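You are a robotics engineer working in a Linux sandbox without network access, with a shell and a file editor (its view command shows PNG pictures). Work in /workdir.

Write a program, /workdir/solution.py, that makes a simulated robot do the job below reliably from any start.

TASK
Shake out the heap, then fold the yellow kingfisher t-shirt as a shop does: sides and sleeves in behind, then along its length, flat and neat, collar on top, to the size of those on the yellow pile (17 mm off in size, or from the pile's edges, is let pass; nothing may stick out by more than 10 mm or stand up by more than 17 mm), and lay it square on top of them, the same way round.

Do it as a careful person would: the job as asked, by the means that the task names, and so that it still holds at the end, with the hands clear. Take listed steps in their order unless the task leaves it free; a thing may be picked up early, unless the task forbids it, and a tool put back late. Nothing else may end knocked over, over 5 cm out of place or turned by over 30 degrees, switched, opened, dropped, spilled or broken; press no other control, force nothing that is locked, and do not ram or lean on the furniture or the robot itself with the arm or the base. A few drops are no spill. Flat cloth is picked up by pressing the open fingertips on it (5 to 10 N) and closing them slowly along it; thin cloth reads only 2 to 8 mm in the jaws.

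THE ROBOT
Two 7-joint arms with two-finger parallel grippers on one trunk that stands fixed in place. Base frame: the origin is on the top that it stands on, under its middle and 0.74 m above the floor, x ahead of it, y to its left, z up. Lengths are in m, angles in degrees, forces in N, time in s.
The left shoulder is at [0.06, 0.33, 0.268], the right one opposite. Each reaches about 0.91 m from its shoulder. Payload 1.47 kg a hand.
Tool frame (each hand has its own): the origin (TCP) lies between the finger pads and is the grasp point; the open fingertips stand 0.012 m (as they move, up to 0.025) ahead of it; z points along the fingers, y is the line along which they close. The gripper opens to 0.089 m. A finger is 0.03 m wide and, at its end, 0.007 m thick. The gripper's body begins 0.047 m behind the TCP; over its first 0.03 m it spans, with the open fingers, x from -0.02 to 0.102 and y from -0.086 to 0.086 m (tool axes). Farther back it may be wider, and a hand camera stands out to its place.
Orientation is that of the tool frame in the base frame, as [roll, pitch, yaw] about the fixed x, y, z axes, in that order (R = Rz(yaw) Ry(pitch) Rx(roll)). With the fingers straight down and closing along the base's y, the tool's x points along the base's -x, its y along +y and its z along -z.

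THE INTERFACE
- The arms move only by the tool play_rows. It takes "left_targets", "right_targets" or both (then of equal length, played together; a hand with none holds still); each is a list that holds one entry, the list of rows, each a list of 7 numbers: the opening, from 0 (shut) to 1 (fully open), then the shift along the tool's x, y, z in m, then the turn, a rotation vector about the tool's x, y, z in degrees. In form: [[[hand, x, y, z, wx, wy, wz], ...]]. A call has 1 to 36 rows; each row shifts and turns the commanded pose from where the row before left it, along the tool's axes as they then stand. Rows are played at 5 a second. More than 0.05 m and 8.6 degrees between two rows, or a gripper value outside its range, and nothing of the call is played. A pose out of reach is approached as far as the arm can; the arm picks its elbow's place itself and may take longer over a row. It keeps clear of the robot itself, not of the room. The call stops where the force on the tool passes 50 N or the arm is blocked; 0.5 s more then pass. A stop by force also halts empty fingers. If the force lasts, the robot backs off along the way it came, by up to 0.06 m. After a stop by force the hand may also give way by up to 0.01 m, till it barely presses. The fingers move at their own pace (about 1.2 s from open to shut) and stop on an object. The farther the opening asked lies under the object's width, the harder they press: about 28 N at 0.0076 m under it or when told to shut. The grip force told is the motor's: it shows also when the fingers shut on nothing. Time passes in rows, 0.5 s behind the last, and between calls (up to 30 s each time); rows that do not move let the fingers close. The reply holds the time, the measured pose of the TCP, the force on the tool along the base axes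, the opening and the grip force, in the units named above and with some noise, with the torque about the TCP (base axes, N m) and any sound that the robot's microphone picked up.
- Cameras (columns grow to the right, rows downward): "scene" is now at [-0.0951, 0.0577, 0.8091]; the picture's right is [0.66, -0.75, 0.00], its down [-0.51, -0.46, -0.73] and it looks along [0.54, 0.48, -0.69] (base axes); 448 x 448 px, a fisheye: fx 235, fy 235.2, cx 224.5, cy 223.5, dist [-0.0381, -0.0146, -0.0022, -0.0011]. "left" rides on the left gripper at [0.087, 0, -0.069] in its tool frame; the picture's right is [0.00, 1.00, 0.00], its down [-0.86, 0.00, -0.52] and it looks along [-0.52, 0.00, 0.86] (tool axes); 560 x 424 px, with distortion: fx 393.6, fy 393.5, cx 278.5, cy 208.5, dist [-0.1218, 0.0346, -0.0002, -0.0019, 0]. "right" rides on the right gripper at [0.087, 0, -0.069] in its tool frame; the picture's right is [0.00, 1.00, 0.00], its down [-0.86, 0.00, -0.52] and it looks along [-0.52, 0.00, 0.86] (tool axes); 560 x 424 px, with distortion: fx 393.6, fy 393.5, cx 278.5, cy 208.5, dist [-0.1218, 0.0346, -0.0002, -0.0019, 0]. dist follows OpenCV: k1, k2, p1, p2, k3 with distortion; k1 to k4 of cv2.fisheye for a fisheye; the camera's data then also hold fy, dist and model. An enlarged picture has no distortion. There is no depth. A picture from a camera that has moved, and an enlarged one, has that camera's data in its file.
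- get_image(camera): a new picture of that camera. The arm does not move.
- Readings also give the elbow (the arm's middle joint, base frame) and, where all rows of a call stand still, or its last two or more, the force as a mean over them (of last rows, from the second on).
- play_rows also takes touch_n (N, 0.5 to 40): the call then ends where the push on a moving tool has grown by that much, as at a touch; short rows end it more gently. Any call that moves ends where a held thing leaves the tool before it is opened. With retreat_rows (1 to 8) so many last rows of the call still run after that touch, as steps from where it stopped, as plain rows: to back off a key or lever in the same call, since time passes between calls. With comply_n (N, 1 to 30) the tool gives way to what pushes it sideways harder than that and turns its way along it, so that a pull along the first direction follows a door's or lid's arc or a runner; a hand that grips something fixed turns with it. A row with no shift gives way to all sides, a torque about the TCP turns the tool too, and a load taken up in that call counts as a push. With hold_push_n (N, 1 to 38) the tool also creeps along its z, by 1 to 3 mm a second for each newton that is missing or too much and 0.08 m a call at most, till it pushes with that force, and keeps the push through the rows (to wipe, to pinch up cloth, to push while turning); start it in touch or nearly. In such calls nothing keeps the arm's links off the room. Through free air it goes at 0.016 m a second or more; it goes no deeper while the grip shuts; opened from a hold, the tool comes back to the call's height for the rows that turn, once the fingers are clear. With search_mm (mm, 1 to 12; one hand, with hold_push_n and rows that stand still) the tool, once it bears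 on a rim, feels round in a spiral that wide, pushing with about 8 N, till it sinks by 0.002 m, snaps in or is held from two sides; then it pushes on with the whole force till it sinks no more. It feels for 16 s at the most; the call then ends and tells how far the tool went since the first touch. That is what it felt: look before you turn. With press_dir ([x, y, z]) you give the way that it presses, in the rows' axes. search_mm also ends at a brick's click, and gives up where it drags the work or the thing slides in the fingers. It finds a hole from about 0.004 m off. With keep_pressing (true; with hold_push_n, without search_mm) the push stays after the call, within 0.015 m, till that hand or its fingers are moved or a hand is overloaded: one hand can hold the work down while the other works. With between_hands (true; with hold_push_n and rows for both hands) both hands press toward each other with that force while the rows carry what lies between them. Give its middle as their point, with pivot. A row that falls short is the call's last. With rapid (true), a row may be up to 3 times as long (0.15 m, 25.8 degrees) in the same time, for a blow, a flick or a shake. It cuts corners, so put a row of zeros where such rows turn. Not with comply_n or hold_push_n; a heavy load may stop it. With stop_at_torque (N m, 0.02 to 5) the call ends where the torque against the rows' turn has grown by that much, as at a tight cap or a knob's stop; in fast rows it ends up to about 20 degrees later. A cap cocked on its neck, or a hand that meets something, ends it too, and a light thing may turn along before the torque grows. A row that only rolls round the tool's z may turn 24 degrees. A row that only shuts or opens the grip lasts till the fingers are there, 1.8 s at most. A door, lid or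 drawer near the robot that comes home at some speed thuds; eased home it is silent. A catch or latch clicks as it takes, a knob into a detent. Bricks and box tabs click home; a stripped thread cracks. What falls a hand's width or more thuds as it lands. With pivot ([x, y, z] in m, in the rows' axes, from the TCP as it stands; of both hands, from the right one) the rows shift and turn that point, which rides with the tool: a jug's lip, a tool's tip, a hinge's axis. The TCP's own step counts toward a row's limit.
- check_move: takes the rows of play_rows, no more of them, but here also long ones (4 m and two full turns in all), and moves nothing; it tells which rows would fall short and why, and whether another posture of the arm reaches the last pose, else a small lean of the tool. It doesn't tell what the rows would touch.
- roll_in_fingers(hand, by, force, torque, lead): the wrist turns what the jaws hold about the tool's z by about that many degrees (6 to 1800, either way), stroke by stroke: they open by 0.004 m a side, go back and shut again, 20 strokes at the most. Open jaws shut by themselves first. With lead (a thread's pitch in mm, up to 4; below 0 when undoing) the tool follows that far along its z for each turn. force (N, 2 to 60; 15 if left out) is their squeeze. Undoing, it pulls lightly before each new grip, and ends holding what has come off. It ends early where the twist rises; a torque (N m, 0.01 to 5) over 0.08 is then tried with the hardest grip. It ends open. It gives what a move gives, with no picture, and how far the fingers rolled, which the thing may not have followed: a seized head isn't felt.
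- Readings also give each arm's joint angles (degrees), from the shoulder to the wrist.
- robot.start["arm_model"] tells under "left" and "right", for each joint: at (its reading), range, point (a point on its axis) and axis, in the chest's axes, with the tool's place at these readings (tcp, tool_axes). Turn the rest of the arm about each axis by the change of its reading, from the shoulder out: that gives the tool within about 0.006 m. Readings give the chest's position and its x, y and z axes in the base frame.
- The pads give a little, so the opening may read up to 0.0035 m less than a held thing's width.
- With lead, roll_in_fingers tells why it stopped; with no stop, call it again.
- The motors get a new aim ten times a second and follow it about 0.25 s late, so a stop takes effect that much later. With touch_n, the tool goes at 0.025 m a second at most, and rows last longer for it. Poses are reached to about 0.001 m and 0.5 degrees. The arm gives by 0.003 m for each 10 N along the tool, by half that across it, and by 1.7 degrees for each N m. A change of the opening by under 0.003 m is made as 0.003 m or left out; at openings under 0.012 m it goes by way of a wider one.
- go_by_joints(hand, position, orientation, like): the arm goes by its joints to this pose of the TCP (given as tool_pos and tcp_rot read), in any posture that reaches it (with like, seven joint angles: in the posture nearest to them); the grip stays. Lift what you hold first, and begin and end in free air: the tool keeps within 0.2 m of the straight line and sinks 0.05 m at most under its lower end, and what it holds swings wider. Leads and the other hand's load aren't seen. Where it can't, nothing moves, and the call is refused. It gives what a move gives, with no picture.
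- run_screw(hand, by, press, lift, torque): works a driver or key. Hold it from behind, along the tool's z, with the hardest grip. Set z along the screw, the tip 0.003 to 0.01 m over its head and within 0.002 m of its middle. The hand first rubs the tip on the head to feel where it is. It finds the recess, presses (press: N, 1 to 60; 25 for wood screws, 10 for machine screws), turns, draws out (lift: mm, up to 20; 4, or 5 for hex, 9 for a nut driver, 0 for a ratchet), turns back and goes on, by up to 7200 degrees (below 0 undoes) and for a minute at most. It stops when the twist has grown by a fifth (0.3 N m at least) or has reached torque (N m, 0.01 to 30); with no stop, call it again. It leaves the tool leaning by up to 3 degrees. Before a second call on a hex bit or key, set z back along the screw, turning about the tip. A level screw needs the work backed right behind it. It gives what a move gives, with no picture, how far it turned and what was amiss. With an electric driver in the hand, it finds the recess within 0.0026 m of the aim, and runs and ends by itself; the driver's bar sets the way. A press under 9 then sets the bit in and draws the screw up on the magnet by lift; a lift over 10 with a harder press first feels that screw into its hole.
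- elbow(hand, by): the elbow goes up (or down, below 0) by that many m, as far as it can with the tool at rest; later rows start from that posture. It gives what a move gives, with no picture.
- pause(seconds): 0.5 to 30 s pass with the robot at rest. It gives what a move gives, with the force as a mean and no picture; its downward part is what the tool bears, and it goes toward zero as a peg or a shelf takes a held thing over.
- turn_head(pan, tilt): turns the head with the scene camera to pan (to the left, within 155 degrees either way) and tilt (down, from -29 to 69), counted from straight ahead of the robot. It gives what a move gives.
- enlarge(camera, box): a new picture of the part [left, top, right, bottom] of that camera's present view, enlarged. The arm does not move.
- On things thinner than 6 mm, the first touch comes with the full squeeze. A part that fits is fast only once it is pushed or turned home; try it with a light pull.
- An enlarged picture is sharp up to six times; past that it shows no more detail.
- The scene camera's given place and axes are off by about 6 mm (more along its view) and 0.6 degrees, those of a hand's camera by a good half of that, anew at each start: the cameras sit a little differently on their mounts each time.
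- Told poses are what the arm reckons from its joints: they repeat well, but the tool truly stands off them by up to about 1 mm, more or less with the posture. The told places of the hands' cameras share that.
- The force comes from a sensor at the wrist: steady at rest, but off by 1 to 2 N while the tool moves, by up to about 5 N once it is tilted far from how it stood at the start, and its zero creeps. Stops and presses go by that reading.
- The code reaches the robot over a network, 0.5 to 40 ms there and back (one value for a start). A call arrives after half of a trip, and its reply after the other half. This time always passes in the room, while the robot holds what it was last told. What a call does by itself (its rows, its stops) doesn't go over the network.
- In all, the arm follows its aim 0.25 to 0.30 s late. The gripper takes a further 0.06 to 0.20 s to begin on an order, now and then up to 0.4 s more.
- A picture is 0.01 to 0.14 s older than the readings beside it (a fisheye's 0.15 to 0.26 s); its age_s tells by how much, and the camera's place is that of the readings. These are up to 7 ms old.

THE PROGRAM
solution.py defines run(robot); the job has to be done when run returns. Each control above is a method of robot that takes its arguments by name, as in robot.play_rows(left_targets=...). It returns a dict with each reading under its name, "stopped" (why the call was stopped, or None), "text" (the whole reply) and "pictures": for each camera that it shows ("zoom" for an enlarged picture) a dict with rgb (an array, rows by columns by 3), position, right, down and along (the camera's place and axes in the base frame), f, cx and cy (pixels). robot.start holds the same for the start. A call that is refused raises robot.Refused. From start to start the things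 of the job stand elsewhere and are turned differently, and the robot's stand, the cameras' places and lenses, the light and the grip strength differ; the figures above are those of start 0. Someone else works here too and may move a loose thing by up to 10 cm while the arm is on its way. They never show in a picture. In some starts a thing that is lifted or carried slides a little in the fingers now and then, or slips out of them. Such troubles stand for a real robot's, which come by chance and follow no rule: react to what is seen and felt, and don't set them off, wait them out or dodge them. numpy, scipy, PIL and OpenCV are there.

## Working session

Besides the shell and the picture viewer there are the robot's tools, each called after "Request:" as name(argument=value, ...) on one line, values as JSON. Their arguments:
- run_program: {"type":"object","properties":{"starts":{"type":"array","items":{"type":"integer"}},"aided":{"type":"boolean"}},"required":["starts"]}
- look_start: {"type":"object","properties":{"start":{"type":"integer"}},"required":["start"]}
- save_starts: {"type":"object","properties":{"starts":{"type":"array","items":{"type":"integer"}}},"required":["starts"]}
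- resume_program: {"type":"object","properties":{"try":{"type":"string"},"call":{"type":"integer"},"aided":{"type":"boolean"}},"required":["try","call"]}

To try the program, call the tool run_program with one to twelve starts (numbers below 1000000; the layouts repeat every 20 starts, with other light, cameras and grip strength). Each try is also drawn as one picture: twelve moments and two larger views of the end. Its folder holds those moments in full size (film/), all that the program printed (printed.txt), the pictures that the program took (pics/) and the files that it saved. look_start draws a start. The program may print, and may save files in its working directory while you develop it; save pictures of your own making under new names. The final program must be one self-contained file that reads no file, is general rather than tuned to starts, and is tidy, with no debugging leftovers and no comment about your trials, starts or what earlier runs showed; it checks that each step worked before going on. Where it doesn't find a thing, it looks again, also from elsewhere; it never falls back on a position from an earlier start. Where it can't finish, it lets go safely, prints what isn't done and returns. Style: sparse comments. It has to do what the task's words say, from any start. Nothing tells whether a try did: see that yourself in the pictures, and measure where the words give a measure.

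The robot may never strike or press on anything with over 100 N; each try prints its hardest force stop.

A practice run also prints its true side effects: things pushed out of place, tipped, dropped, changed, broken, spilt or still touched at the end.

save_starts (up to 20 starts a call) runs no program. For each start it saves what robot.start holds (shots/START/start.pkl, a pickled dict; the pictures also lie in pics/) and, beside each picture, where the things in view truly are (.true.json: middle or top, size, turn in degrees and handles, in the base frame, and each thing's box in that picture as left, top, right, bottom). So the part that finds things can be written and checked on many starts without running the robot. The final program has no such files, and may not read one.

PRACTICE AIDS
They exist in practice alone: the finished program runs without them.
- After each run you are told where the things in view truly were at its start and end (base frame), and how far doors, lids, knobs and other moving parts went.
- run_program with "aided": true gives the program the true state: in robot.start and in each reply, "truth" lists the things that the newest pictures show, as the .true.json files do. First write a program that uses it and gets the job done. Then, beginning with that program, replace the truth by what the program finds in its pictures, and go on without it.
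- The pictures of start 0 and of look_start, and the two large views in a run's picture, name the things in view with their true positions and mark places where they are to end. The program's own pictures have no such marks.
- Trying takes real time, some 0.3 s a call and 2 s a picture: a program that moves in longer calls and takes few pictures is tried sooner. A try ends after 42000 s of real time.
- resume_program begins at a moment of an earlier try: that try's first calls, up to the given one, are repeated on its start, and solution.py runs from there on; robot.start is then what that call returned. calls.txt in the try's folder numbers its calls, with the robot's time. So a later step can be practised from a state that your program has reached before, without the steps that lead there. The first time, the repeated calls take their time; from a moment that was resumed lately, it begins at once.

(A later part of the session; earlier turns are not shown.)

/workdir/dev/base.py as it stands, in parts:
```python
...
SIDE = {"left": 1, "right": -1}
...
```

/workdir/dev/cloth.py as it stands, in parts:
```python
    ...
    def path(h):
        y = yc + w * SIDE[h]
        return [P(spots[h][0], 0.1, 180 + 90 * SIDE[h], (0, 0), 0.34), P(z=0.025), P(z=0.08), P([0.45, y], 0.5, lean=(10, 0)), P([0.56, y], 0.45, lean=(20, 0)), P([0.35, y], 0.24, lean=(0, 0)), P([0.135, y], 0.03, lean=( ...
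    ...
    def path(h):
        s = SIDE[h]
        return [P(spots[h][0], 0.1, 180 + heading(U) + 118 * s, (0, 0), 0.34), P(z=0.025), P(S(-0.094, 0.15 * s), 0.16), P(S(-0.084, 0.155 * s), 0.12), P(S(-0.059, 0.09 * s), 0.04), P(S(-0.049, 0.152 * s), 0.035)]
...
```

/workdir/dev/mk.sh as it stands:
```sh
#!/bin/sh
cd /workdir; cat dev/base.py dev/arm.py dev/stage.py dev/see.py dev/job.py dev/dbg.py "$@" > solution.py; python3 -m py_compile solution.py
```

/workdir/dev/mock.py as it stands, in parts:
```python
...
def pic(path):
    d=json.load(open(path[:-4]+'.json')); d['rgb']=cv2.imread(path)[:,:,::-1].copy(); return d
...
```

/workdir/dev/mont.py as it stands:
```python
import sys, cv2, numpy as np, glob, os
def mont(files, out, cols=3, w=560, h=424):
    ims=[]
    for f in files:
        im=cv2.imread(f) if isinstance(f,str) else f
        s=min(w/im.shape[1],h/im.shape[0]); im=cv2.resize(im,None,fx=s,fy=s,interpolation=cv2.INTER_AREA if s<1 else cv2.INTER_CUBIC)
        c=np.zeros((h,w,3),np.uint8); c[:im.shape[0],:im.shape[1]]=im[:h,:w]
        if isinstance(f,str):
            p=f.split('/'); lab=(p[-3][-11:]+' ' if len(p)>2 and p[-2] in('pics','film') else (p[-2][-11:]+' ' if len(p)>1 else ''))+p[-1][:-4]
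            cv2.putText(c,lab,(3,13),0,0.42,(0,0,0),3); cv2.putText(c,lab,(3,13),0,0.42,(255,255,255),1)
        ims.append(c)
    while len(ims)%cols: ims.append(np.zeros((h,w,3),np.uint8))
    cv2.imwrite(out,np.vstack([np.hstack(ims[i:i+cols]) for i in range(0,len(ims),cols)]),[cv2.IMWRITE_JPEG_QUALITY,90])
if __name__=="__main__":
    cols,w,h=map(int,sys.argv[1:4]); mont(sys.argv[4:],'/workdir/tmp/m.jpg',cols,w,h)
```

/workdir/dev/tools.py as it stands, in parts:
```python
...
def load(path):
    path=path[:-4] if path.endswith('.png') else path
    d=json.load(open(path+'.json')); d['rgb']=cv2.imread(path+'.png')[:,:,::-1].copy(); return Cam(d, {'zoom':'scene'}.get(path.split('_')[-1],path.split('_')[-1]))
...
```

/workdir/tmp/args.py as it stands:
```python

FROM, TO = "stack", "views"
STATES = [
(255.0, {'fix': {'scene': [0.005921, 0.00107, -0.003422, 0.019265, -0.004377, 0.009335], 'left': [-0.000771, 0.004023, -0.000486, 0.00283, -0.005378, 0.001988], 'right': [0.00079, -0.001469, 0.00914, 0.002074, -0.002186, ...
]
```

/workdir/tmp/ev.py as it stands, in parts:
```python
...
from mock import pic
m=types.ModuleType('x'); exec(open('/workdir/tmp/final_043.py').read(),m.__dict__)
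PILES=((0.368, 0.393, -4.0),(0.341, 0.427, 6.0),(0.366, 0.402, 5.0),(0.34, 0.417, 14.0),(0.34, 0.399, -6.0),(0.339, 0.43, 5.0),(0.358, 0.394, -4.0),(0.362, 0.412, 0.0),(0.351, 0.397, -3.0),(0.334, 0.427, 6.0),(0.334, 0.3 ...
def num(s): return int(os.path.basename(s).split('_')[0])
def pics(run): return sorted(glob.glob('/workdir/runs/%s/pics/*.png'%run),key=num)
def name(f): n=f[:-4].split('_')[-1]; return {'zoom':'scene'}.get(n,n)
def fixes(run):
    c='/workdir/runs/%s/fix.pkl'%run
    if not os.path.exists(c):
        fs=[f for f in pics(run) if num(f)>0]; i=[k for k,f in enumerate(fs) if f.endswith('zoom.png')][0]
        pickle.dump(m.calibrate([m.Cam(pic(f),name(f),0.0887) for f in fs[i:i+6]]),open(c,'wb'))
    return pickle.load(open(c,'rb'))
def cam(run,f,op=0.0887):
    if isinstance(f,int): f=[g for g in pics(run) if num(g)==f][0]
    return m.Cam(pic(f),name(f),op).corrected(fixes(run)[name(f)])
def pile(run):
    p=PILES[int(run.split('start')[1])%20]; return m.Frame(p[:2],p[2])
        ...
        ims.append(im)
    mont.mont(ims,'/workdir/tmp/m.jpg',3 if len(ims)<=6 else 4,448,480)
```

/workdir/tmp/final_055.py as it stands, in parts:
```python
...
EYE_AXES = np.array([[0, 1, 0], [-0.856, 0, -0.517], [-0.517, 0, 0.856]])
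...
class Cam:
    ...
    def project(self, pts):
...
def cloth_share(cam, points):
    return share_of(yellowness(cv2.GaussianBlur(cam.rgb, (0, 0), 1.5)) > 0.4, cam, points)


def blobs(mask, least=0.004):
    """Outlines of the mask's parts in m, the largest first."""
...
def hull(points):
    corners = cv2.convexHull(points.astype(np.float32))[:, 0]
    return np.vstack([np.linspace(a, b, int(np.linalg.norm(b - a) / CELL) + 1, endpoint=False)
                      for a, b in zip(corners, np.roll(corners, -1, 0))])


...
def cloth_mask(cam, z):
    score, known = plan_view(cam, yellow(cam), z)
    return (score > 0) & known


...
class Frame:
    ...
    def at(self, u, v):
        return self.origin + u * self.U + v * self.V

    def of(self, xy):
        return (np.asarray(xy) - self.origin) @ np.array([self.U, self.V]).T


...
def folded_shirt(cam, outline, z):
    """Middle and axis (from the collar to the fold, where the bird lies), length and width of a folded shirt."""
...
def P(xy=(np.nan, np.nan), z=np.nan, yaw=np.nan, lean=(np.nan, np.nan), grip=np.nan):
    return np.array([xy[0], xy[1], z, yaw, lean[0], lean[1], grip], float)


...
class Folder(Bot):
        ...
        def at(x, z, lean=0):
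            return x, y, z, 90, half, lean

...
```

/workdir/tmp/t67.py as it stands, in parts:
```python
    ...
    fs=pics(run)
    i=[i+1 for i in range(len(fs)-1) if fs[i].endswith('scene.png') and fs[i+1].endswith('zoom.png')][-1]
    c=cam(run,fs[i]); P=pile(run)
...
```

```bash
cd /workdir && sed -n 278,340p dev/job.py; cat dev/final.py; cat dev/base.py
```

```text
        down = [(*bed.at(u, 0), z, bed.angle + 90, half, lean) for u, z, lean in ((0.425, 0.45, 20), (0.215, 0.24, 0), (0, 0.03, -35))]
        aside = [(0.358, y, z, 0, half, lean) for y, z, lean in ASIDE]
        turns = self.pinch(spots, abreast(lift + down + lift[1:] + (aside if abs(across - 90) < 60 else []), 90))
        self.carry(abreast(lift, 90), turns)
        self.carry(abreast([(0.45, MIDDLE_Y, z, 90, half, 10) for z in (0.58, 0.58, 0.5, 0.58, 0.5, 0.5, 0.5)], 90), turns, 0.13, rapid=True)
        sheet = np.array([(0.46, MIDDLE_Y + y, z) for y in (-0.11, 0.11) for z in (0.08, 0.42)])
        share = print_share(self.zoom(sheet), sheet); log("print share", share)
        facing = share > 0.004
        self.carry(abreast(lift[1:] + (down if facing else aside), 90), turns); show(self, "hem laid")
        if facing:
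            self.drop()
        else:
            self.release(dict.fromkeys(HANDS, 90))
            self.rise()
        return facing

    def lies_flat(self):
        """Whether the shirt lies spread and face down before the trunk, its hem nearest."""
        try:
            f, width, _ = body_of(self.outline, 0.22)
        except Upset:
            return False
        u, v = f.of(self.outline).T
        rim = np.minimum(np.abs(u), np.abs(np.abs(v) - width / 2))[u < 0.21]
        neck = min(u[s * v > 0.02].max(initial=0) for s in (1, -1))
        log("flat?", f.origin.round(4), round(f.angle, 1), round(width, 4), round(neck, 4), rim.max().round(4))
        shaped = (rim.max() < 0.028 and abs(width / (2 * HEM_HALF) - 1.02) < 0.05 and 1.35 < neck / (2 * HEM_HALF) < 1.47
                  and np.abs(v[u > neck - 0.008]).max() < 0.12)
        placed = (abs(f.angle) < 13 and f.origin[0] < 0.14 and abs(f.origin[1] - MIDDLE_Y) < 0.03
                  and self.pile.clearance(self.outline).min() > 0.026)
        return shaped and placed and print_share(self.cam, raised(self.outline, 0)) < 0.002

    def spread(self):
        """Shakes the shirt out and lays it flat."""
        tries, across, kept = 4, 75, None
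        for _ in range(ROUNDS):
            self.survey()
            if self.shakes and self.lies_flat():
                return
            hem = self.shakes and find_hem(self.outline)
            if hem and tries and hem[0].origin[0] > 0.16:
                with contextlib.suppress(Unreachable):
                    tries, across, kept = tries - 1, 75 if self.lay_by_hem(*hem, across) else 180, None
                    continue
            tries, across, kept = 4, 75, self.shake_out(hem, kept)
        raise Upset("the shirt could not be spread out")

    def press_sleeves(self):
        f, _, length = body_of(self.outline, 0.22)
        cloth = filled(self.outline)
        spots = ((0.089, 0.16), (0.124, 0.165), (0.159, 0.17), (0.114, 0.205), (0.144, 0.205))
        places = {h: [f.at(length - u, s * v) for u, v in spots] for h, s in SIDE.items()}
        places = {h: [p for p in ps if cloth[cells(p)] and self.pile.clearance(p) > 0.03] for h, ps in places.items()}
        self.pat({h: ps for h, ps in places.items() if ps}, {h: f.angle + 25 * s for h, s in SIDE.items()}, 0.002, 0.035)

    def pat(self, places, angle, z, clear, lean=(0, 0), staged=False):
        """Presses the cloth down to height z at these places, the fingers side by side across the angle."""
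        if not staged:
            self.stage({h: [tip_pose(ps[0], z + 0.12, angle[h] + 180, lean)] + [tip_pose(p, z, angle[h] + 180, lean) for p in ps]
                        for h, ps in places.items()})
        with contextlib.suppress(Stopped):
            self.go({h: [tip_pose(p, t, nearest(angle[h], self.pose(h)[3], 180), lean, 0.014)
                         for p in ps for t in (clear, clear - 0.001, z + 0.011, z, z, clear)] for h, ps in places.items()}, 0.045)


def run(robot):
    folder = Folder(robot)
    try:
        folder.tune_cameras()
        folder.find_pile()
        folder.fold_and_stack()
        folder.smooth()
        faults = folder.faults()
    except (Upset, robot.Refused) as why:
        folder.let_go()
        faults = [f"the shirt is {'not smoothed' if folder.stacked else 'not folded onto the pile'}: {why}"]
    for fault in faults:
        print("Not done:", fault)
import collections
import contextlib
import copy
import itertools
import math
import numpy as np
import cv2
from scipy import ndimage
from scipy.optimize import least_squares
from scipy.spatial import cKDTree
from scipy.spatial.transform import Rotation as Rot

HANDS = ("left", "right")
SIDE = {"left": 1, "right": -1}
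OTHER = {"left": "right", "right": "left"}
SHOULDER = {"left": np.array([0.06, 0.33]), "right": np.array([0.06, -0.33])}
WALL_X = -0.115
TIP = 0.025
FULL = 0.0887
EYE = np.array([0.087, 0, -0.069])
EYE_AXES = np.array([[0, 1, 0], [-0.856, 0, -0.517], [-0.517, 0, 0.856]])
DOWN = np.diag([-1.0, 1.0, -1.0])
UP, YAW = np.eye(7)[2:4]

HEM_HALF = 0.158
JAW = 0.03
MIDDLE_Y = -0.012
CUFF_SLACK, HEM_SLACK = 0.004, -0.002
NARROWER = np.array([0.006, 0.011])
SKEW, SLEW = 18, 1.8
THIN, LAYERED, HEAPED, FOLDED, DEEPER = (3, 3), (4, 10), (8, 12), (10, 12), (7.5, 12)
RETRIES, ROUNDS = 8, 16
BOARD_RIM = 0.052
LOOKOUTS = [(0.35, 0.41), (0.35, 0.65), (0.38, -0.2), (0.36, 0.1)]
# Ways to lay the hanging shirt down: x (y for ASIDE), z and lean of the hands.
OUTWARD = [(0.26, 0.47, -20), (0.25, 0.38, -20), (0.38, 0.26, -10), (0.53, 0.19, 0), (0.49, 0.12, 0), (0.45, 0.04, 0)]
INWARD = [(0.58, 0.42, 10), (0.58, 0.3, 10), (0.4, 0.2, -10), (0.23, 0.2, -28), (0.25, 0.04, -25)]
ASIDE = [(-0.13, 0.46, 40), (-0.125, 0.33, 28), (-0.06, 0.2, 15), (0.04, 0.09, 5), (0.118, 0.042, 0)]
SLEEVE_PATS = [(0.099, 0.022), (0.134, 0.022), (0.169, 0.022), (0.119, 0.067), (0.154, 0.067), (0.189, 0.067),
               (0.139, 0.112), (0.174, 0.112)]


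class Upset(Exception):
    """A step did not go as it should have."""


class Unreachable(Upset):
    """No posture of the arms suits a move."""


class Hitch(Upset):
    """An upset that may have left the shirt as it was."""


class Stopped(Hitch):
    """A move ended early."""


def rz(deg):
    return Rot.from_euler("z", deg, degrees=True).as_matrix()


def about(axis, deg):
    axis = np.asarray(axis, float)
    return Rot.from_rotvec(axis / np.linalg.norm(axis) * math.radians(deg)).as_matrix()


def frame(yaw, lean_x=0.0, lean_y=0.0):
    """Tool axes: fingers down and turned by yaw, then swung toward +x and +y by the leans."""
    return Rot.from_rotvec([lean_y, -lean_x, 0], degrees=True).as_matrix() @ rz(yaw) @ DOWN


def unit(deg):
    return np.array([math.cos(math.radians(deg)), math.sin(math.radians(deg))])


def heading(v):
    return math.degrees(math.atan2(v[1], v[0]))


def lean_of(r):
    z = r[:, 2]
    return z[:2] / max(np.hypot(z[0], z[1]), 1e-9) * math.degrees(math.acos(np.clip(-z[2], -1, 1)))


def yaw_of(r, lean):
    return heading(-((frame(0, *lean) @ DOWN).T @ r[:, 0]))


def nearest(angle, to, period=360.0):
    return angle + period * round((to - angle) / period)


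class Cam:
    def __init__(self, pic, name, opening=0.0):
        self.name = name
        self.rgb = np.asarray(pic["rgb"])
        self.pos = np.array(pic["position"], float)
        u, _, vt = np.linalg.svd(np.array([pic["right"], pic["down"], pic["along"]], float))
        self.R = u @ vt
        self.f = np.array([pic["f"], pic.get("fy", pic["f"])], float)
        self.c = np.array([pic["cx"], pic["cy"]], float)
        self.model = pic.get("model")
        self.dist = np.array(pic.get("dist", [0] * 5), float)
        self.clear = np.ones(self.rgb.shape[:2], np.uint8)
        if name != "scene":
            self.hide_fingers(opening)

    def hide_fingers(self, opening):
        tip = TIP - 0.013 * (opening / FULL) ** 3 + 0.003
        for s in (1, -1):
            box = [[x, s * (opening / 2 + y), z] for x in (-0.03, 0.017)
                   for y, z in ((-0.003, tip), (0.011, tip), (-0.003, -0.035), (0.035, -0.02), (0.045, -0.035))]
            px = self.project(self.pos + (np.array(box) - EYE) @ EYE_AXES.T @ self.R)
            cv2.fillConvexPoly(self.clear, cv2.convexHull(px.round().astype(np.int32)), 0)

    def corrected(self, fix):
        """fix: shift (m) and turn (rad) of the mount, in camera axes for a hand and base axes for the head."""
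        axes = np.eye(3) if self.name == "scene" else self.R.T
        cam = copy.copy(self)
        cam.pos = self.pos + axes @ fix[:3]
        cam.R = self.R @ Rot.from_rotvec(axes @ fix[3:]).as_matrix().T
        return cam

    def project(self, pts):
        q = (np.asarray(pts, float) - self.pos) @ self.R.T
        k = self.dist
        z = np.maximum(q[..., 2], 1e-6)
        x, y = q[..., 0] / z, q[..., 1] / z
        r2 = x * x + y * y
        if self.model == "fisheye":
            r = np.sqrt(r2) + 1e-12
            t = np.arctan(r)
            s = t * (1 + k[0] * t**2 + k[1] * t**4 + k[2] * t**6 + k[3] * t**8) / r
            u, v = x * s, y * s
        else:
            r2 = np.minimum(r2, 2.0)
            s = 1 + k[0] * r2 + k[1] * r2**2 + k[4] * r2**3
            u = x * s + 2 * k[2] * x * y + k[3] * (r2 + 2 * x * x)
            v = y * s + k[2] * (r2 + 2 * y * y) + 2 * k[3] * x * y
        return np.stack([u, v], -1) * self.f + self.c

    def rays(self, px):
        px = np.asarray(px, float).reshape(-1, 1, 2)
        K = np.array([[self.f[0], 0, self.c[0]], [0, self.f[1], self.c[1]], [0, 0, 1]])
        if self.model == "fisheye":
            n = cv2.fisheye.undistortPoints(px, K, self.dist[:4])
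        else:
            n = cv2.undistortPointsIter(px, K, self.dist, None, None, (3, 20, 1e-9))
        d = np.c_[n.reshape(-1, 2), np.ones(len(px))] @ self.R
        return d / np.linalg.norm(d, axis=1, keepdims=True)

    def on_plane(self, px, z=0.0):
        d = self.rays(px)
        return self.pos + d * ((z - self.pos[2]) / d[:, 2])[:, None]


class Bot:
    """A hand's pose is [x, y, z, yaw, lean_x, lean_y, grip]; its yaw runs on without wrapping."""

    def __init__(self, robot):
        self.robot = robot
        self.last = dict(robot.start)
        chest = np.array(self.last["chest position"], float)
        self.arms = {h: Arm(h, self.last.get("arm_model", MODEL)[h], chest) for h in HANDS}
        self.grip, self.aim, self.head = {}, {}, None
        self.twists, self.shunned = dict.fromkeys(HANDS, np.inf), []
        self.fix = {name: np.zeros(6) for name in ("scene", *HANDS)}
        for h in HANDS:
            g = self.opening(h) / FULL
            self.grip[h] = min(g, 1.0) if g > 0.2 else 0.0

    def pos(self, h):
        return np.array(self.last[h + "_tool_pos"], float)

    def rot(self, h):
        return Rot.from_euler("xyz", self.last[h + "_tcp_rot"], degrees=True).as_matrix()

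    def force(self, h):
        return np.array(self.last[h + "_ft_force"], float)

    def opening(self, h):
        return float(self.last[h + "_opening"])

    def pose(self, h):
        """Where the hand is; while it is pushed off its aim, that aim."""
        aim = self.aim.get(h)
        if aim is not None and np.linalg.norm(self.force(h)) > 2 and np.linalg.norm(aim[:3] - self.pos(h)) < 0.01:
            return aim.copy()
        p, r = self.pos(h), self.rot(h)
        lean = lean_of(r)
        mid = heading(p[:2] - SHOULDER[h]) + 180 + SIDE[h] * self.last[h + "_joint angles"][6]
        return np.array([*p, nearest(yaw_of(r, lean), mid), *lean, self.grip[h]])

    def take(self, reply):
        self.last.update(reply)
        return reply

    def play(self, paths, **opts):
        """paths: hand -> poses, one a row."""
        n = max(map(len, paths.values()))
        paths = {h: [self.pose(h), *p] + [p[-1]] * (n - len(p)) for h, p in paths.items()}
        for h, path in paths.items():
            elbow = self.arms[h].follow(np.array([self.last[h + "_joint angles"]]), path, [0])[1][0, :, Arm.ELBOW, 0]
            if elbow.min() < min(WALL_X - 0.01, elbow[0] - 0.003):
                log("ELBOW", h, elbow.round(3))
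                raise Upset("the elbow would come too near the wall")
        for i in range(0, n, 36):
            args = {}
            for h, path in paths.items():
                rows = []
                for a, b in zip(path[i:i + 36], path[i + 1:i + 37]):
                    r = frame(*a[3:6])
                    turn = Rot.from_matrix(r.T @ frame(*b[3:6])).as_rotvec(degrees=True)
                    rows.append([float(v) for v in (np.clip(b[6], 0, 1), *r.T @ (b[:3] - a[:3]), *turn)])
                args[h + "_targets"] = [rows]
                self.grip[h], self.aim[h] = rows[-1][0], np.array(b)
            reply = self.take(self.robot.play_rows(**args, **opts))
            short = max(np.linalg.norm(self.aim[h][:3] - self.pos(h)) for h in paths)
            if short > 0.008 and not reply["stopped"]: log("SHORT", round(short, 3), [l for l in reply["text"].split("\n") if "reach" in l])  #DBG
            if reply["stopped"] or short > 0.025:
                self.aim = {}
                if "blocked" in (reply["stopped"] or "blocked"):
                    self.shunned.append(dict(self.twists))
                log("STOPPED", reply["text"])
                raise Stopped(f"a move ended early ({reply['stopped'] or 'it fell short'})")

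    def route(self, goals, step=0.048, turn=8.2, start=None):
        """Rows through the goals (hand -> pose or list of poses; nan keeps a value), the hands in step."""
        goals = {h: np.atleast_2d(np.array(g, float)) for h, g in goals.items()}
        now = start or {h: self.pose(h) for h in goals}
        paths = {h: [] for h in goals}
        for k in range(max(map(len, goals.values()))):
            nxt, n = {}, 1
            for h, g in goals.items():
                g = g[min(k, len(g) - 1)]
                nxt[h] = np.where(np.isnan(g), now[h], g)
                d = nxt[h] - now[h]
                swing = math.hypot(abs(d[3]) + 0.3 * np.hypot(d[4], d[5]) * (abs(d[3]) > 5), np.hypot(d[4], d[5]))
                n = max(n, math.ceil(np.linalg.norm(d[:3]) / step), math.ceil(swing / turn))
            for h in goals:
                paths[h] += [now[h] + (nxt[h] - now[h]) * t / n for t in range(1, n + 1)]
            now = nxt
        return paths

    def go(self, goals, step=0.048, turn=8.2, wait=0, **opts):
        paths = self.route(goals, step, turn)
        self.play({h: p + [p[-1]] * wait for h, p in paths.items()}, **opts)

    def jump(self, h, pose, q):
        angles = Rot.from_matrix(frame(*pose[3:6])).as_euler("xyz", degrees=True)
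        return self.take(self.robot.go_by_joints(hand=h, position=pose[:3].tolist(), orientation=angles.tolist(),
                                                 like=np.asarray(q, float).tolist()))

    def plan(self, goals, flips=(0, 180)):
        goals = {h: np.array(g, float) for h, g in goals.items()}
        rows = self.route(goals, 0.04, 10, start={h: g[0] for h, g in goals.items()})
        rows = {h: [goals[h][0]] + r for h, r in rows.items()}
        return choose_postures(self.arms, rows, flips, self.shunned)

    def jumps(self, places):
        """places: hand -> pose and posture. Each arm goes by its joints as soon as the other is out of its way."""
        todo = list(places) * 2
        while todo:
            h = todo.pop(0)
            try:
                self.jump(h, *places[h])
                todo = [k for k in todo if k != h]
            except self.robot.Refused as why:
                log("REFUSED", h, why)
                if h not in todo:
                    self.go({h: places[h][0]})

    def stage(self, goals, flips=(0, 180)):
        """Goes to the first of the goals in postures that suit them all; gives the turn to add to their yaws."""
        choice, room = self.plan(goals, flips)
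        log("stage room %.3f" % room, {h: (q.round().tolist(), t) for h, (q, t) in choice.items()})
        if room < -0.02:
            raise Unreachable("the shirt lies out of the arms' reach")
        self.twists = {h: choice[h][0][2] if h in choice else np.inf for h in HANDS}
        self.jumps({h: (goals[h][0] + YAW * turn, q) for h, (q, turn) in choice.items()})
        return {h: 180 * round((self.pose(h)[3] - goals[h][0][3]) / 180) for h in goals}

    def park(self, hands=HANDS):
        rest = {h: P([0.40, 0.47 * SIDE[h]], 0.3, 180, (0, 0)) for h in hands}
        away = [h for h in hands if np.linalg.norm(self.pos(h) - rest[h][:3]) > 0.02]
        away.sort(key=lambda h: -SIDE[h] * self.pos(h)[1])
        self.jumps({h: (rest[h], [-22, -20, 0, 125, 0, 75, -22]) for h in away})

    def look(self, name):
        pic = self.robot.get_image(camera=name)["pictures"][name]
        return Cam(pic, name, self.opening(name) if name in HANDS else 0).corrected(self.fix[name])

    def zoom(self, points):
        """The head camera's enlarged picture of these places."""
        px = self.head.corrected(self.fix["scene"]).project(points)
        full = min(self.head.rgb.shape[:2])
        size = np.clip(np.ptp(px, axis=0).max() + 16, full / 5, full)
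        corner = np.clip((px.min(0) + px.max(0) - size) / 2, 0, full - size)
        box = [int(c) for c in (*corner, *corner + size)]
        return Cam(self.robot.enlarge(camera="scene", box=box)["pictures"]["zoom"], "scene").corrected(self.fix["scene"])


def P(xy=(np.nan, np.nan), z=np.nan, yaw=np.nan, lean=(np.nan, np.nan), grip=np.nan):
    return np.array([xy[0], xy[1], z, yaw, lean[0], lean[1], grip], float)
```

```bash
cd /workdir && sed -i 's/final_043.py/final_055.py/' tmp/ev.py && cat > tmp/t68.py <<'EOF'
import sys; sys.path.insert(0,'/workdir/tmp')
from ev import *
ims=[]
for run in sys.argv[1:]:
    run=run.replace('runs/','').strip('/')
    fs=pics(run)
    i=[i+1 for i in range(len(fs)-1) if fs[i].endswith('scene.png') and fs[i+1].endswith('zoom.png')][-1]
    c=cam(run,fs[i]); P=pile(run)
    o=[o for o in m.blobs(m.cloth_mask(c,0.01)) if np.linalg.norm(o.mean(0)-P.origin)>0.2][0]
    f,L,W=m.folded_shirt(c,m.hull(o),0.01)
    k=fs.index([s for s in fs[i+1:] if s.endswith('zoom.png')][1]); out=''
    for p,s in ((fs[k-2],1),(fs[k-1],-1)):
        h=cam(run,p,0.005); h0=m.Cam(pic(p),name(p),0.005); tip=h0.pos+(np.array([0,0,m.TIP])-m.EYE)@m.EYE_AXES.T@h0.R
        tu,tv=f.of(tip[:2]); hang=(L/2-tu)/0.959; line=L/2-hang
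        im=np.ascontiguousarray(h.rgb[:,:,::-1])
        vals=[]
        for us,vs,col in (((-0.02,0.01),(0.05,0.08),(0,0,255)),((0.005,0.025),(0.06,0.1),(255,0,0))):
            pts=[(*f.at(line + u, s * v), 0.003) for u in us for v in vs]
            vals.append(m.cloth_share(h,pts))
            cv2.polylines(im,[cv2.convexHull(h.project(pts).round().astype(np.int32))],True,col,1)
        out+=' | %s tipz %.3f %s'%(name(p),tip[2],np.round(vals,2))
        cv2.putText(im,run[-3:]+name(p)[0],(190,230),0,0.8,(255,255,255),2); ims.append(im[200:424,160:400])
    print(run,out)
mont.mont(ims,'/workdir/tmp/m.jpg',6,240,224)
EOF
python3 tmp/t68.py runs/055_* runs/049_* runs/051_*
```

```text
055_start829  | left tipz 0.058 [0.14 0.35] | right tipz 0.058 [0.07 0.15]
055_start830  | left tipz 0.058 [0.01 0.12] | right tipz 0.059 [0.   0.02]
055_start831  | left tipz 0.059 [0.   0.07] | right tipz 0.058 [0.13 0.29]
055_start833  | left tipz 0.058 [0.09 0.17] | right tipz 0.059 [0.29 0.4 ]
055_start835  | left tipz 0.058 [0.05 0.17] | right tipz 0.056 [0.18 0.24]
055_start836  | left tipz 0.056 [0.02 0.16] | right tipz 0.056 [0.  0.1]
049_start720  | left tipz 0.059 [0.04 0.21] | right tipz 0.058 [0.   0.07]
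049_start721  | left tipz 0.059 [0.02 0.1 ] | right tipz 0.059 [0.   0.01]
049_start723  | left tipz 0.059 [0.16 0.21] | right tipz 0.058 [0.04 0.13]
049_start724  | left tipz 0.060 [0.01 0.06] | right tipz 0.059 [0.   0.08]
049_start727  | left tipz 0.060 [0.   0.12] | right tipz 0.060 [0.04 0.25]
049_start734  | left tipz 0.057 [0.04 0.21] | right tipz 0.056 [0.03 0.07]
051_start723  | left tipz 0.058 [0.26 0.18] | right tipz 0.057 [0.01 0.  ]
```

View /workdir/tmp/m.jpg

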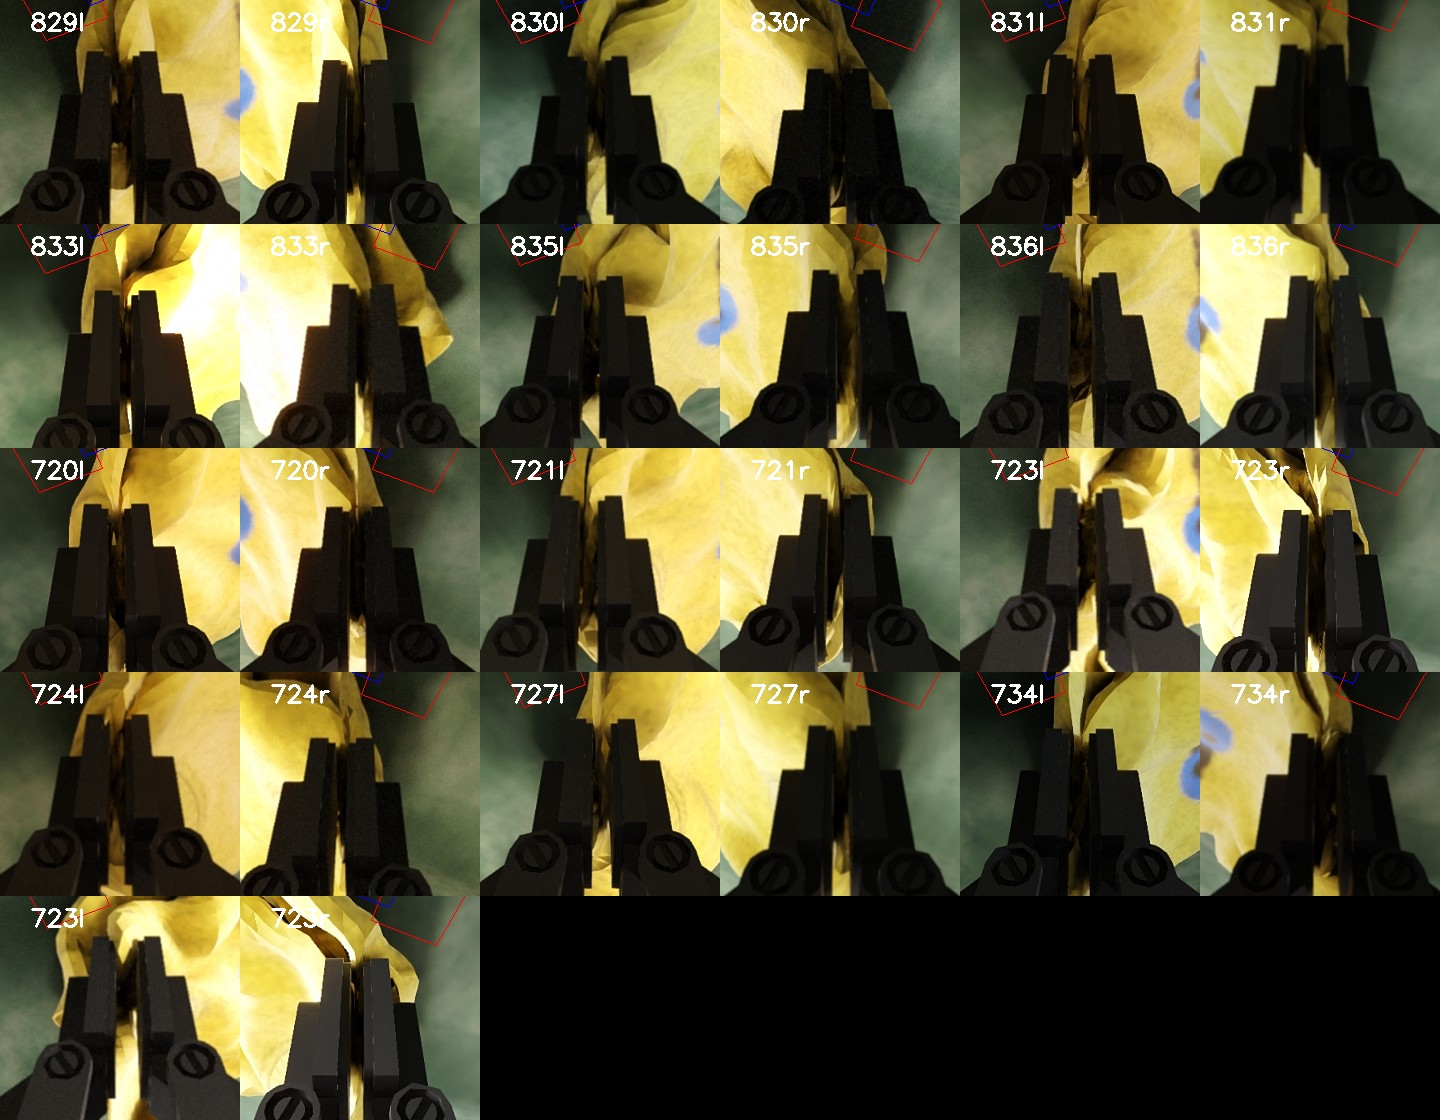

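```bash
cd /workdir && grep -n "def share_of" -A8 dev/see.py && cat > tmp/t69.py <<'EOF'
import sys; sys.path.insert(0,'/workdir/tmp')
from ev import *
ims=[]
for run in sys.argv[1:]:
    run=run.replace('runs/','').strip('/')
    for p in pics(run):
        if name(p) not in ('left','right'): continue
        j=json.load(open(p[:-3]+'json'))
        R=np.array([j['right'],j['down'],j['along']]); pos=np.array(j['position'])
        tip=pos+(np.array([0,0,m.TIP])-m.EYE)@m.EYE_AXES.T@R
        if not (0.052<tip[2]<0.064 and 0.2<tip[0]<0.4): continue
        zt=(m.EYE_AXES.T@R)[2]
        h=cam(run,p,0.005); s=-m.SIDE[name(p)]
        im=np.ascontiguousarray(h.rgb[:,:,::-1]); vals=[]
        for xs,ys,col in (((-0.02,0.015),(0.02,0.035),(0,0,255)),((-0.02,0.015),(0.024,0.036),(255,0,0)),((-0.02,0.015),(0.028,0.04),(255,255,0))):
            pts=h.pos+(np.array([(x,s*y,m.TIP) for x in xs for y in ys])-m.EYE)@m.EYE_AXES.T@h.R
            vals.append(m.cloth_share(h,pts))
            cv2.polylines(im,[cv2.convexHull(h.project(pts).round().astype(np.int32))],True,col,1)
        print(run,num(p),name(p),np.round(vals,2),zt.round(2))
        if max(vals)>0.01:
            cv2.putText(im,run[:3]+run[-3:]+name(p)[0]+str(num(p)),(170,230),0,0.8,(255,255,255),2); ims.append(im[200:424,160:400])
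mont.mont(ims,'/workdir/tmp/m.jpg',6,240,224)
EOF
python3 tmp/t69.py runs/055_* runs/049_* runs/048_* runs/043_*
```

```text
103:def share_of(mask, cam, points):
104-    inside = np.zeros(mask.shape, np.uint8)
105-    cv2.fillConvexPoly(inside, cv2.convexHull(cam.project(points).round().astype(np.int32)), 1)
106-    return mask[inside > 0].mean()
107-
108-
109-def print_share(cam, points, tail=False):
110-    return share_of(blue(cam, tail), cam, points)
111-
055_start829 189 left [0. 0. 0.] [ 0.2  -0.19 -0.96]
055_start829 190 right [0. 0. 0.] [ 0.2   0.17 -0.96]
055_start830 186 left [0. 0. 0.] [ 0.17 -0.21 -0.96]
055_start830 187 right [0. 0. 0.] [ 0.24  0.14 -0.96]
055_start831 171 left [0. 0. 0.] [ 0.19 -0.19 -0.96]
055_start831 172 right [0. 0. 0.] [ 0.22  0.16 -0.96]
055_start833 190 left [0. 0. 0.] [ 0.21 -0.17 -0.96]
055_start833 191 right [0.44 0.28 0.09] [ 0.2   0.19 -0.96]
055_start835 186 left [0. 0. 0.] [ 0.17 -0.21 -0.96]
055_start835 187 right [0. 0. 0.] [ 0.23  0.14 -0.96]
055_start836 168 left [0. 0. 0.] [ 0.2  -0.18 -0.96]
055_start836 169 right [0. 0. 0.] [ 0.21  0.16 -0.96]
049_start720 171 left [0. 0. 0.] [ 0.17 -0.21 -0.96]
049_start720 172 right [0. 0. 0.] [ 0.23  0.14 -0.96]
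049_start721 189 left [0. 0. 0.] [ 0.2  -0.19 -0.96]
049_start721 190 right [0. 0. 0.] [ 0.21  0.17 -0.96]
049_start723 171 left [0. 0. 0.] [ 0.19 -0.19 -0.96]
049_start723 172 right [0. 0. 0.] [ 0.21  0.16 -0.96]
049_start724 187 left [0. 0. 0.] [ 0.2  -0.19 -0.96]
049_start724 188 right [0. 0. 0.] [ 0.21  0.17 -0.96]
049_start727 187 left [0. 0. 0.] [ 0.18 -0.2  -0.96]
049_start727 188 right [0. 0. 0.] [ 0.23  0.15 -0.96]
049_start734 172 left [0. 0. 0.] [ 0.18 -0.2  -0.96]
049_start734 173 right [0. 0. 0.] [ 0.23  0.15 -0.96]
048_start622 235 left [0. 0. 0.] [ 0.18 -0.2  -0.96]
048_start622 236 right [0. 0. 0.] [ 0.23  0.16 -0.96]
048_start622 242 left [0.01 0.   0.  ] [-0.33  0.07 -0.94]
048_start622 243 right [0.98 0.99 0.9 ] [ 0.2   0.09 -0.98]
048_start625 206 left [0. 0. 0.] [ 0.21 -0.17 -0.96]
048_start625 207 right [0. 0. 0.] [ 0.2   0.18 -0.96]
048_start625 214 right [0.99 0.98 0.77] [ 0.2   0.08 -0.98]
048_start626 189 left [0. 0. 0.] [ 0.19 -0.19 -0.96]
048_start626 190 right [0. 0. 0.] [ 0.22  0.16 -0.96]
048_start628 190 left [0. 0. 0.] [ 0.17 -0.2  -0.96]
048_start628 191 right [0. 0. 0.] [ 0.23  0.14 -0.96]
048_start628 198 left [0.01 0.   0.  ] [-0.32  0.12 -0.94]
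048_start628 199 right [0.97 0.96 0.77] [ 0.2   0.06 -0.98]
048_start632 213 left [0. 0. 0.] [ 0.17 -0.2  -0.96]
048_start632 214 right [0. 0. 0.] [ 0.23  0.14 -0.96]
048_start632 220 left [0.03 0.   0.  ] [-0.33  0.12 -0.94]
048_start632 221 right [0.96 0.98 0.86] [ 0.2   0.07 -0.98]
048_start634 191 left [0. 0. 0.] [ 0.2  -0.19 -0.96]
048_start634 192 right [0. 0. 0.] [ 0.21  0.16 -0.96]
048_start634 200 right [0.97 0.94 0.71] [ 0.21  0.03 -0.98]
048_start637 224 left [0. 0. 0.] [ 0.19 -0.19 -0.96]
048_start637 225 right [0. 0. 0.] [ 0.22  0.16 -0.96]
048_start637 231 left [0.22 0.06 0.  ] [-0.33  0.1  -0.94]
048_start637 232 right [0.87 0.95 1.  ] [ 0.21  0.08 -0.98]
048_start639 188 left [0. 0. 0.] [ 0.2  -0.18 -0.96]
048_start639 189 right [0. 0. 0.] [ 0.21  0.17 -0.96]
048_start639 197 right [0.88 0.81 0.54] [ 0.2   0.07 -0.98]
```

View /workdir/tmp/m.jpg

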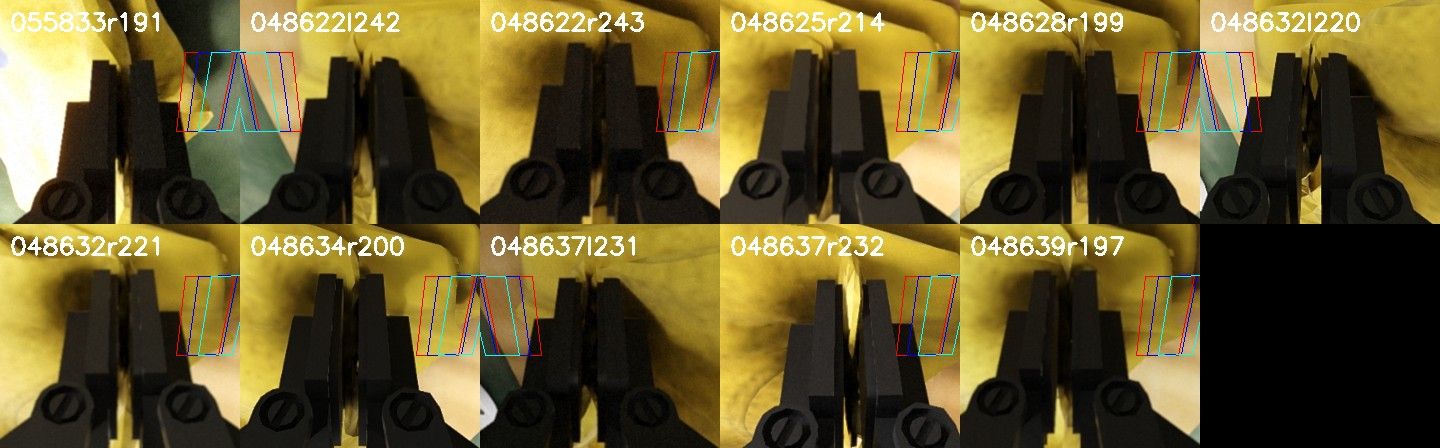

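```bash
cd /workdir && for r in 050 051 053 054; do cp -n runs/049_start723/fix.pkl runs/${r}_start723/ ; done; sed -i 's/if not (0.052<tip\[2\]<0.064 and 0.2<tip\[0\]<0.4)/if not (0.052<tip[2]<0.064 and 0.2<tip[0]<0.4 and tip[1]<0.2)/; s/if max(vals)>0.01:/if 1:/' tmp/t69.py && python3 tmp/t69.py runs/045_* runs/050_* runs/051_* runs/053_* runs/054_*
```

```text
050_start723 192 left [0.43 0.28 0.09] [ 0.19 -0.19 -0.96]
050_start723 193 right [0. 0. 0.] [ 0.22  0.16 -0.96]
050_start723 225 left [0.74 0.63 0.38] [ 0.2  -0.18 -0.96]
050_start723 226 right [0. 0. 0.] [ 0.21  0.17 -0.96]
050_start723 258 left [0.91 0.85 0.65] [ 0.21 -0.17 -0.96]
050_start723 259 right [0. 0. 0.] [ 0.19  0.19 -0.96]
050_start723 290 left [0.79 0.7  0.47] [ 0.21 -0.17 -0.96]
050_start723 291 right [0.01 0.   0.  ] [ 0.2   0.18 -0.96]
051_start723 201 left [0.02 0.   0.  ] [ 0.2  -0.19 -0.96]
051_start723 202 right [0. 0. 0.] [ 0.21  0.17 -0.96]
054_start723 193 left [0.33 0.18 0.04] [ 0.2  -0.18 -0.96]
054_start723 194 right [0. 0. 0.] [ 0.21  0.16 -0.96]
054_start723 226 left [0. 0. 0.] [ 0.2  -0.18 -0.96]
054_start723 227 right [0. 0. 0.] [ 0.21  0.17 -0.96]
```

View /workdir/tmp/m.jpg

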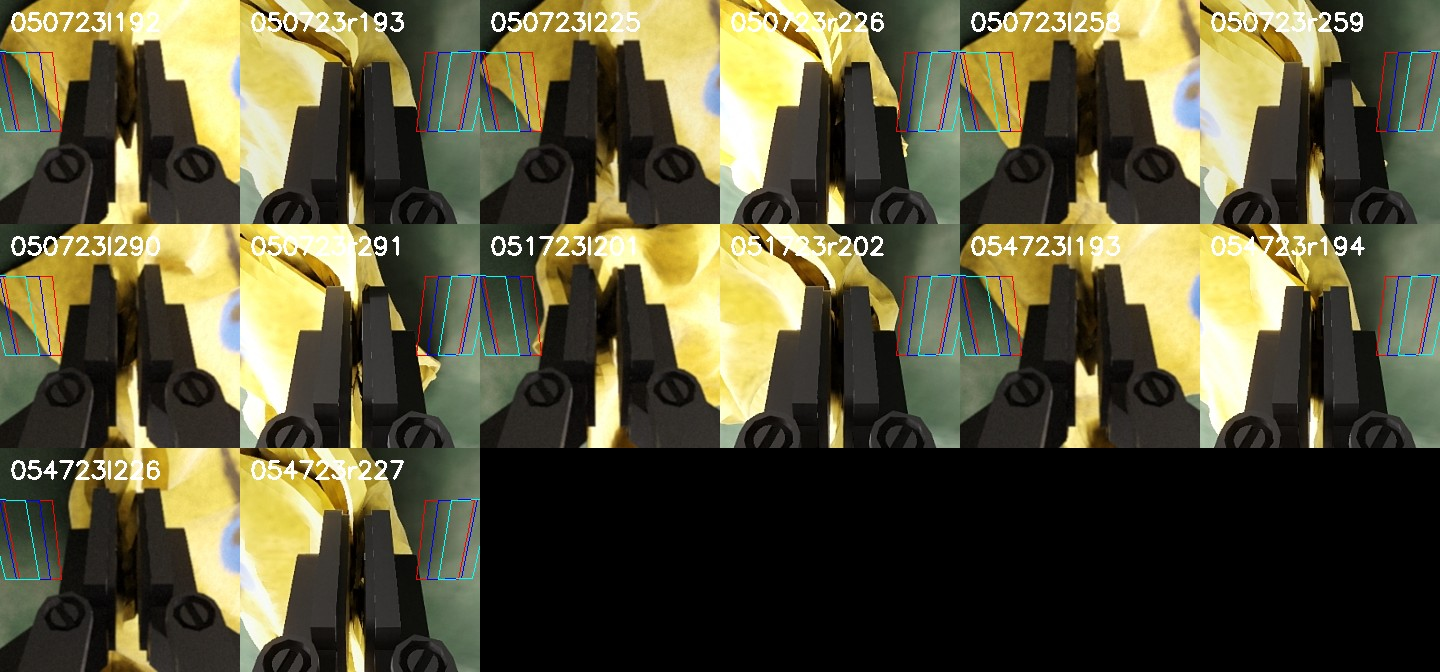

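```bash
cd /workdir && cat dev/main.py dev/go.sh dev/strip.py dev/edit.py && tail -5 runs/055_start833/calls.txt && grep -n "get_image\|enlarge" runs/055_start833/calls.txt | tail -14; df -h /workdir | tail -1
```

```text
def dump(job, tag):
    p = job.pile
    log("STATE", tag, repr(dict(fix={k: v.round(6).tolist() for k, v in job.fix.items()},
        pile=[p.frame.origin.round(5).tolist(), round(float(p.frame.angle), 3), *map(float, p[1:])], under=job.lower_half and float(job.lower_half))))

def report(job):
    ts = job.last.get("truth") or []
    t = truth(job); p = [x for x in ts if x["name"].startswith("folded")]
    if t and p:
        p = max(p, key=lambda x: x["centre"][2]); f = Frame(p["centre"][:2], p["yaw"] - 90)
        log("REPORT pile", p["centre"], p["yaw"], "corners", (f.of(np.array(t["corners"])[:, :2]) * 1000).round().tolist(),
            "neck", (f.of(t["neck"][:2]) * 1000).round(), "own", (f.of(np.array(t["own_corners"])[:, :2]) * 1000).round().tolist(), "top", t["top_z"], "centre", (f.of(t["centre"][:2]) * 1000).round(), t["centre"][2])

def end_views(job):
    C = job.pile.frame.origin
    job.look_down(C, [90])
    job.stage({"left": [P(C + [0, -0.25], 0.11, 270, (0, 85), 0.34)] * 2}, (0,)); job.look("left")
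    show(job, "end"); report(job)
    job.park()

NAMES = "spread sleeves right left up stack smooth views".split()

def run(robot):
    global RETRIES, ROUNDS
    RETRIES, ROUNDS = 3, 8
    job = Folder(robot)
    job.first, job.final = NAMES.index(FROM), NAMES.index(TO)
    if STATES:
        STATE = min(STATES, key=lambda s: abs(s[0] - robot.start['clock']))[1]
        job.head = job.look("scene"); job.shakes = 1
        job.fix = {k: np.array(v) for k, v in STATE["fix"].items()}
        o, a, *rest = STATE["pile"]; job.pile = Pile(Frame(o, a), *rest)
        job.lower_half = STATE.get("under") or 0.205
        if FROM == "sleeves": job.survey()
    else:
        job.tune_cameras(); job.find_pile(); log([t for t in job.last.get("truth") or [] if t["name"].startswith("folded")][-1:])
    try:
        job.fold_and_stack()
        if job.final >= 6:
            dump(job, "before smooth clock %.1f" % job.last["clock"])
            job.smooth(); end_views(job); log("FAULTS", job.faults())
        else:
            job.survey()
    except (Upset, robot.Refused) as why:
        log("GAVE UP", why); job.let_go()
    dump(job, "end clock %.1f" % job.last["clock"])
#!/bin/sh
# usage: go.sh FROM TO [rundirs]   (states taken from the rundirs' logs, lines 'before FROM', chosen by clock)
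cd /workdir
A=$1; B=$2; shift; shift
printf '\nFROM, TO = "%s", "%s"\nSTATES = [\n' "$A" "$B" > tmp/args.py
for d in "$@"; do grep -E "^STATE before $A" $d/log.txt | sed -E 's/^.*clock ([0-9.]+) (.*)$/(\1, \2),/' >> tmp/args.py; done
echo "]" >> tmp/args.py
dev/mk.sh dev/main.py tmp/args.py
import re,ast,sys
D='/workdir/dev/'
src={n:open(D+n+'.py').read() for n in ('base','arm','stage','see','job','final')}
i=src['base'].index('class Bot:'); k=src['base'].index('def P(')
head,bot,pose=src['base'][:i],src['base'][i:k],src['base'][k:]
doc='''"""Folds the heaped yellow t-shirt and lays it on the yellow pile.

The shirt is shaken out by its cuffs, hung by its hem and laid face down. Its sides are folded in to the
pile's width, its shoulders are folded back onto the hem, and both hands carry it to the pile.
"""
'''
s=doc+'\n\n\n'.join(p.strip('\n') for p in (head,src['see'],src['arm'],src['stage'],pose,bot,src['job'],src['final']))+'\n'
out=[]
for l in s.split('\n'):
    t=l.strip()
    if t.endswith('#DBG') or re.match(r'(log|show|dbg_look)\(',t) or re.match(r'for h in \w+: dbg_look',t): continue
    out.append(re.sub(r'; (log|show|dbg_look)\(.*$','',l))
s='\n'.join(out)
s=s.replace('self.last.get("arm_model", MODEL)','self.last["arm_model"]')
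s=s.replace('except self.robot.Refused as why:','except self.robot.Refused:')
tree=ast.parse(s)
names=[n.id for n in ast.walk(tree) if isinstance(n,ast.Name) and isinstance(n.ctx,ast.Load)]+[n.attr for n in ast.walk(tree) if isinstance(n,ast.Attribute) and isinstance(n.ctx,ast.Load)]
for n in ast.walk(tree):
    if isinstance(n,(ast.FunctionDef,ast.ClassDef)) and n.name not in names and n.name not in('run','__init__'): print('unused def',n.name)
    if isinstance(n,ast.Name) and isinstance(n.ctx,ast.Store) and n.id not in names and n.id!='_': print('unused name',n.id)
    if isinstance(n,ast.FunctionDef):
        loads={x.id for x in ast.walk(n) if isinstance(x,ast.Name) and isinstance(x.ctx,ast.Load)}
        for x in ast.walk(n):
            if isinstance(x,ast.Name) and isinstance(x.ctx,ast.Store) and x.id not in loads and x.id!='_': print('unused local',n.name,x.id)
            if isinstance(x,ast.arg) and x.arg not in loads and x.arg!='self': print('unused arg',n.name,x.arg)
for w in ('log(','show(','dbg','DBG','truth','MODEL','NAMES','dump('):
    for l in s.split('\n'):
        if w in l and 'np.log(' not in l: print('LEFT',l)
print(len(s.split('\n')),'lines; longest',max(map(len,s.split('\n'))))
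open(sys.argv[1] if len(sys.argv)>1 else '/workdir/solution.py','w').write(s)
class Ed:
    def __init__(s,p): s.p='/workdir/dev/'+p; s.s=open(s.p).read()
    def rep(s,a,b):
        assert s.s.count(a)==1,(a,s.s.count(a)); s.s=s.s.replace(a,b); return s
    def all(s,a,b):
        assert a in s.s,a; s.s=s.s.replace(a,b); return s
    def cut(s,a,b,new):
        i=s.s.index(a); j=s.s.index(b,i) if b else len(s.s); s.s=s.s[:i]+new+s.s[j:]; return s
    def __enter__(s): return s
    def __exit__(s,t,*a):
        if t is None: open(s.p,'w').write(s.s)
189 379.6 s play_rows
190 382.4 s go_by_joints
191 382.4 s get_image
192 385.2 s go_by_joints
193 385.3 s get_image
131:131 253.1 s enlarge
137:137 268.9 s get_image
138:138 269.3 s enlarge
145:145 287.9 s get_image
147:147 289.2 s get_image
149:149 291.8 s get_image
150:150 292.1 s enlarge
154:154 300.7 s enlarge
160:160 307.8 s get_image
161:161 307.8 s get_image
163:163 310.5 s enlarge
165:165 314.5 s enlarge
191:191 382.4 s get_image
193:193 385.3 s get_image
/dev/vda        252G  2.2G   80G   3% /
```

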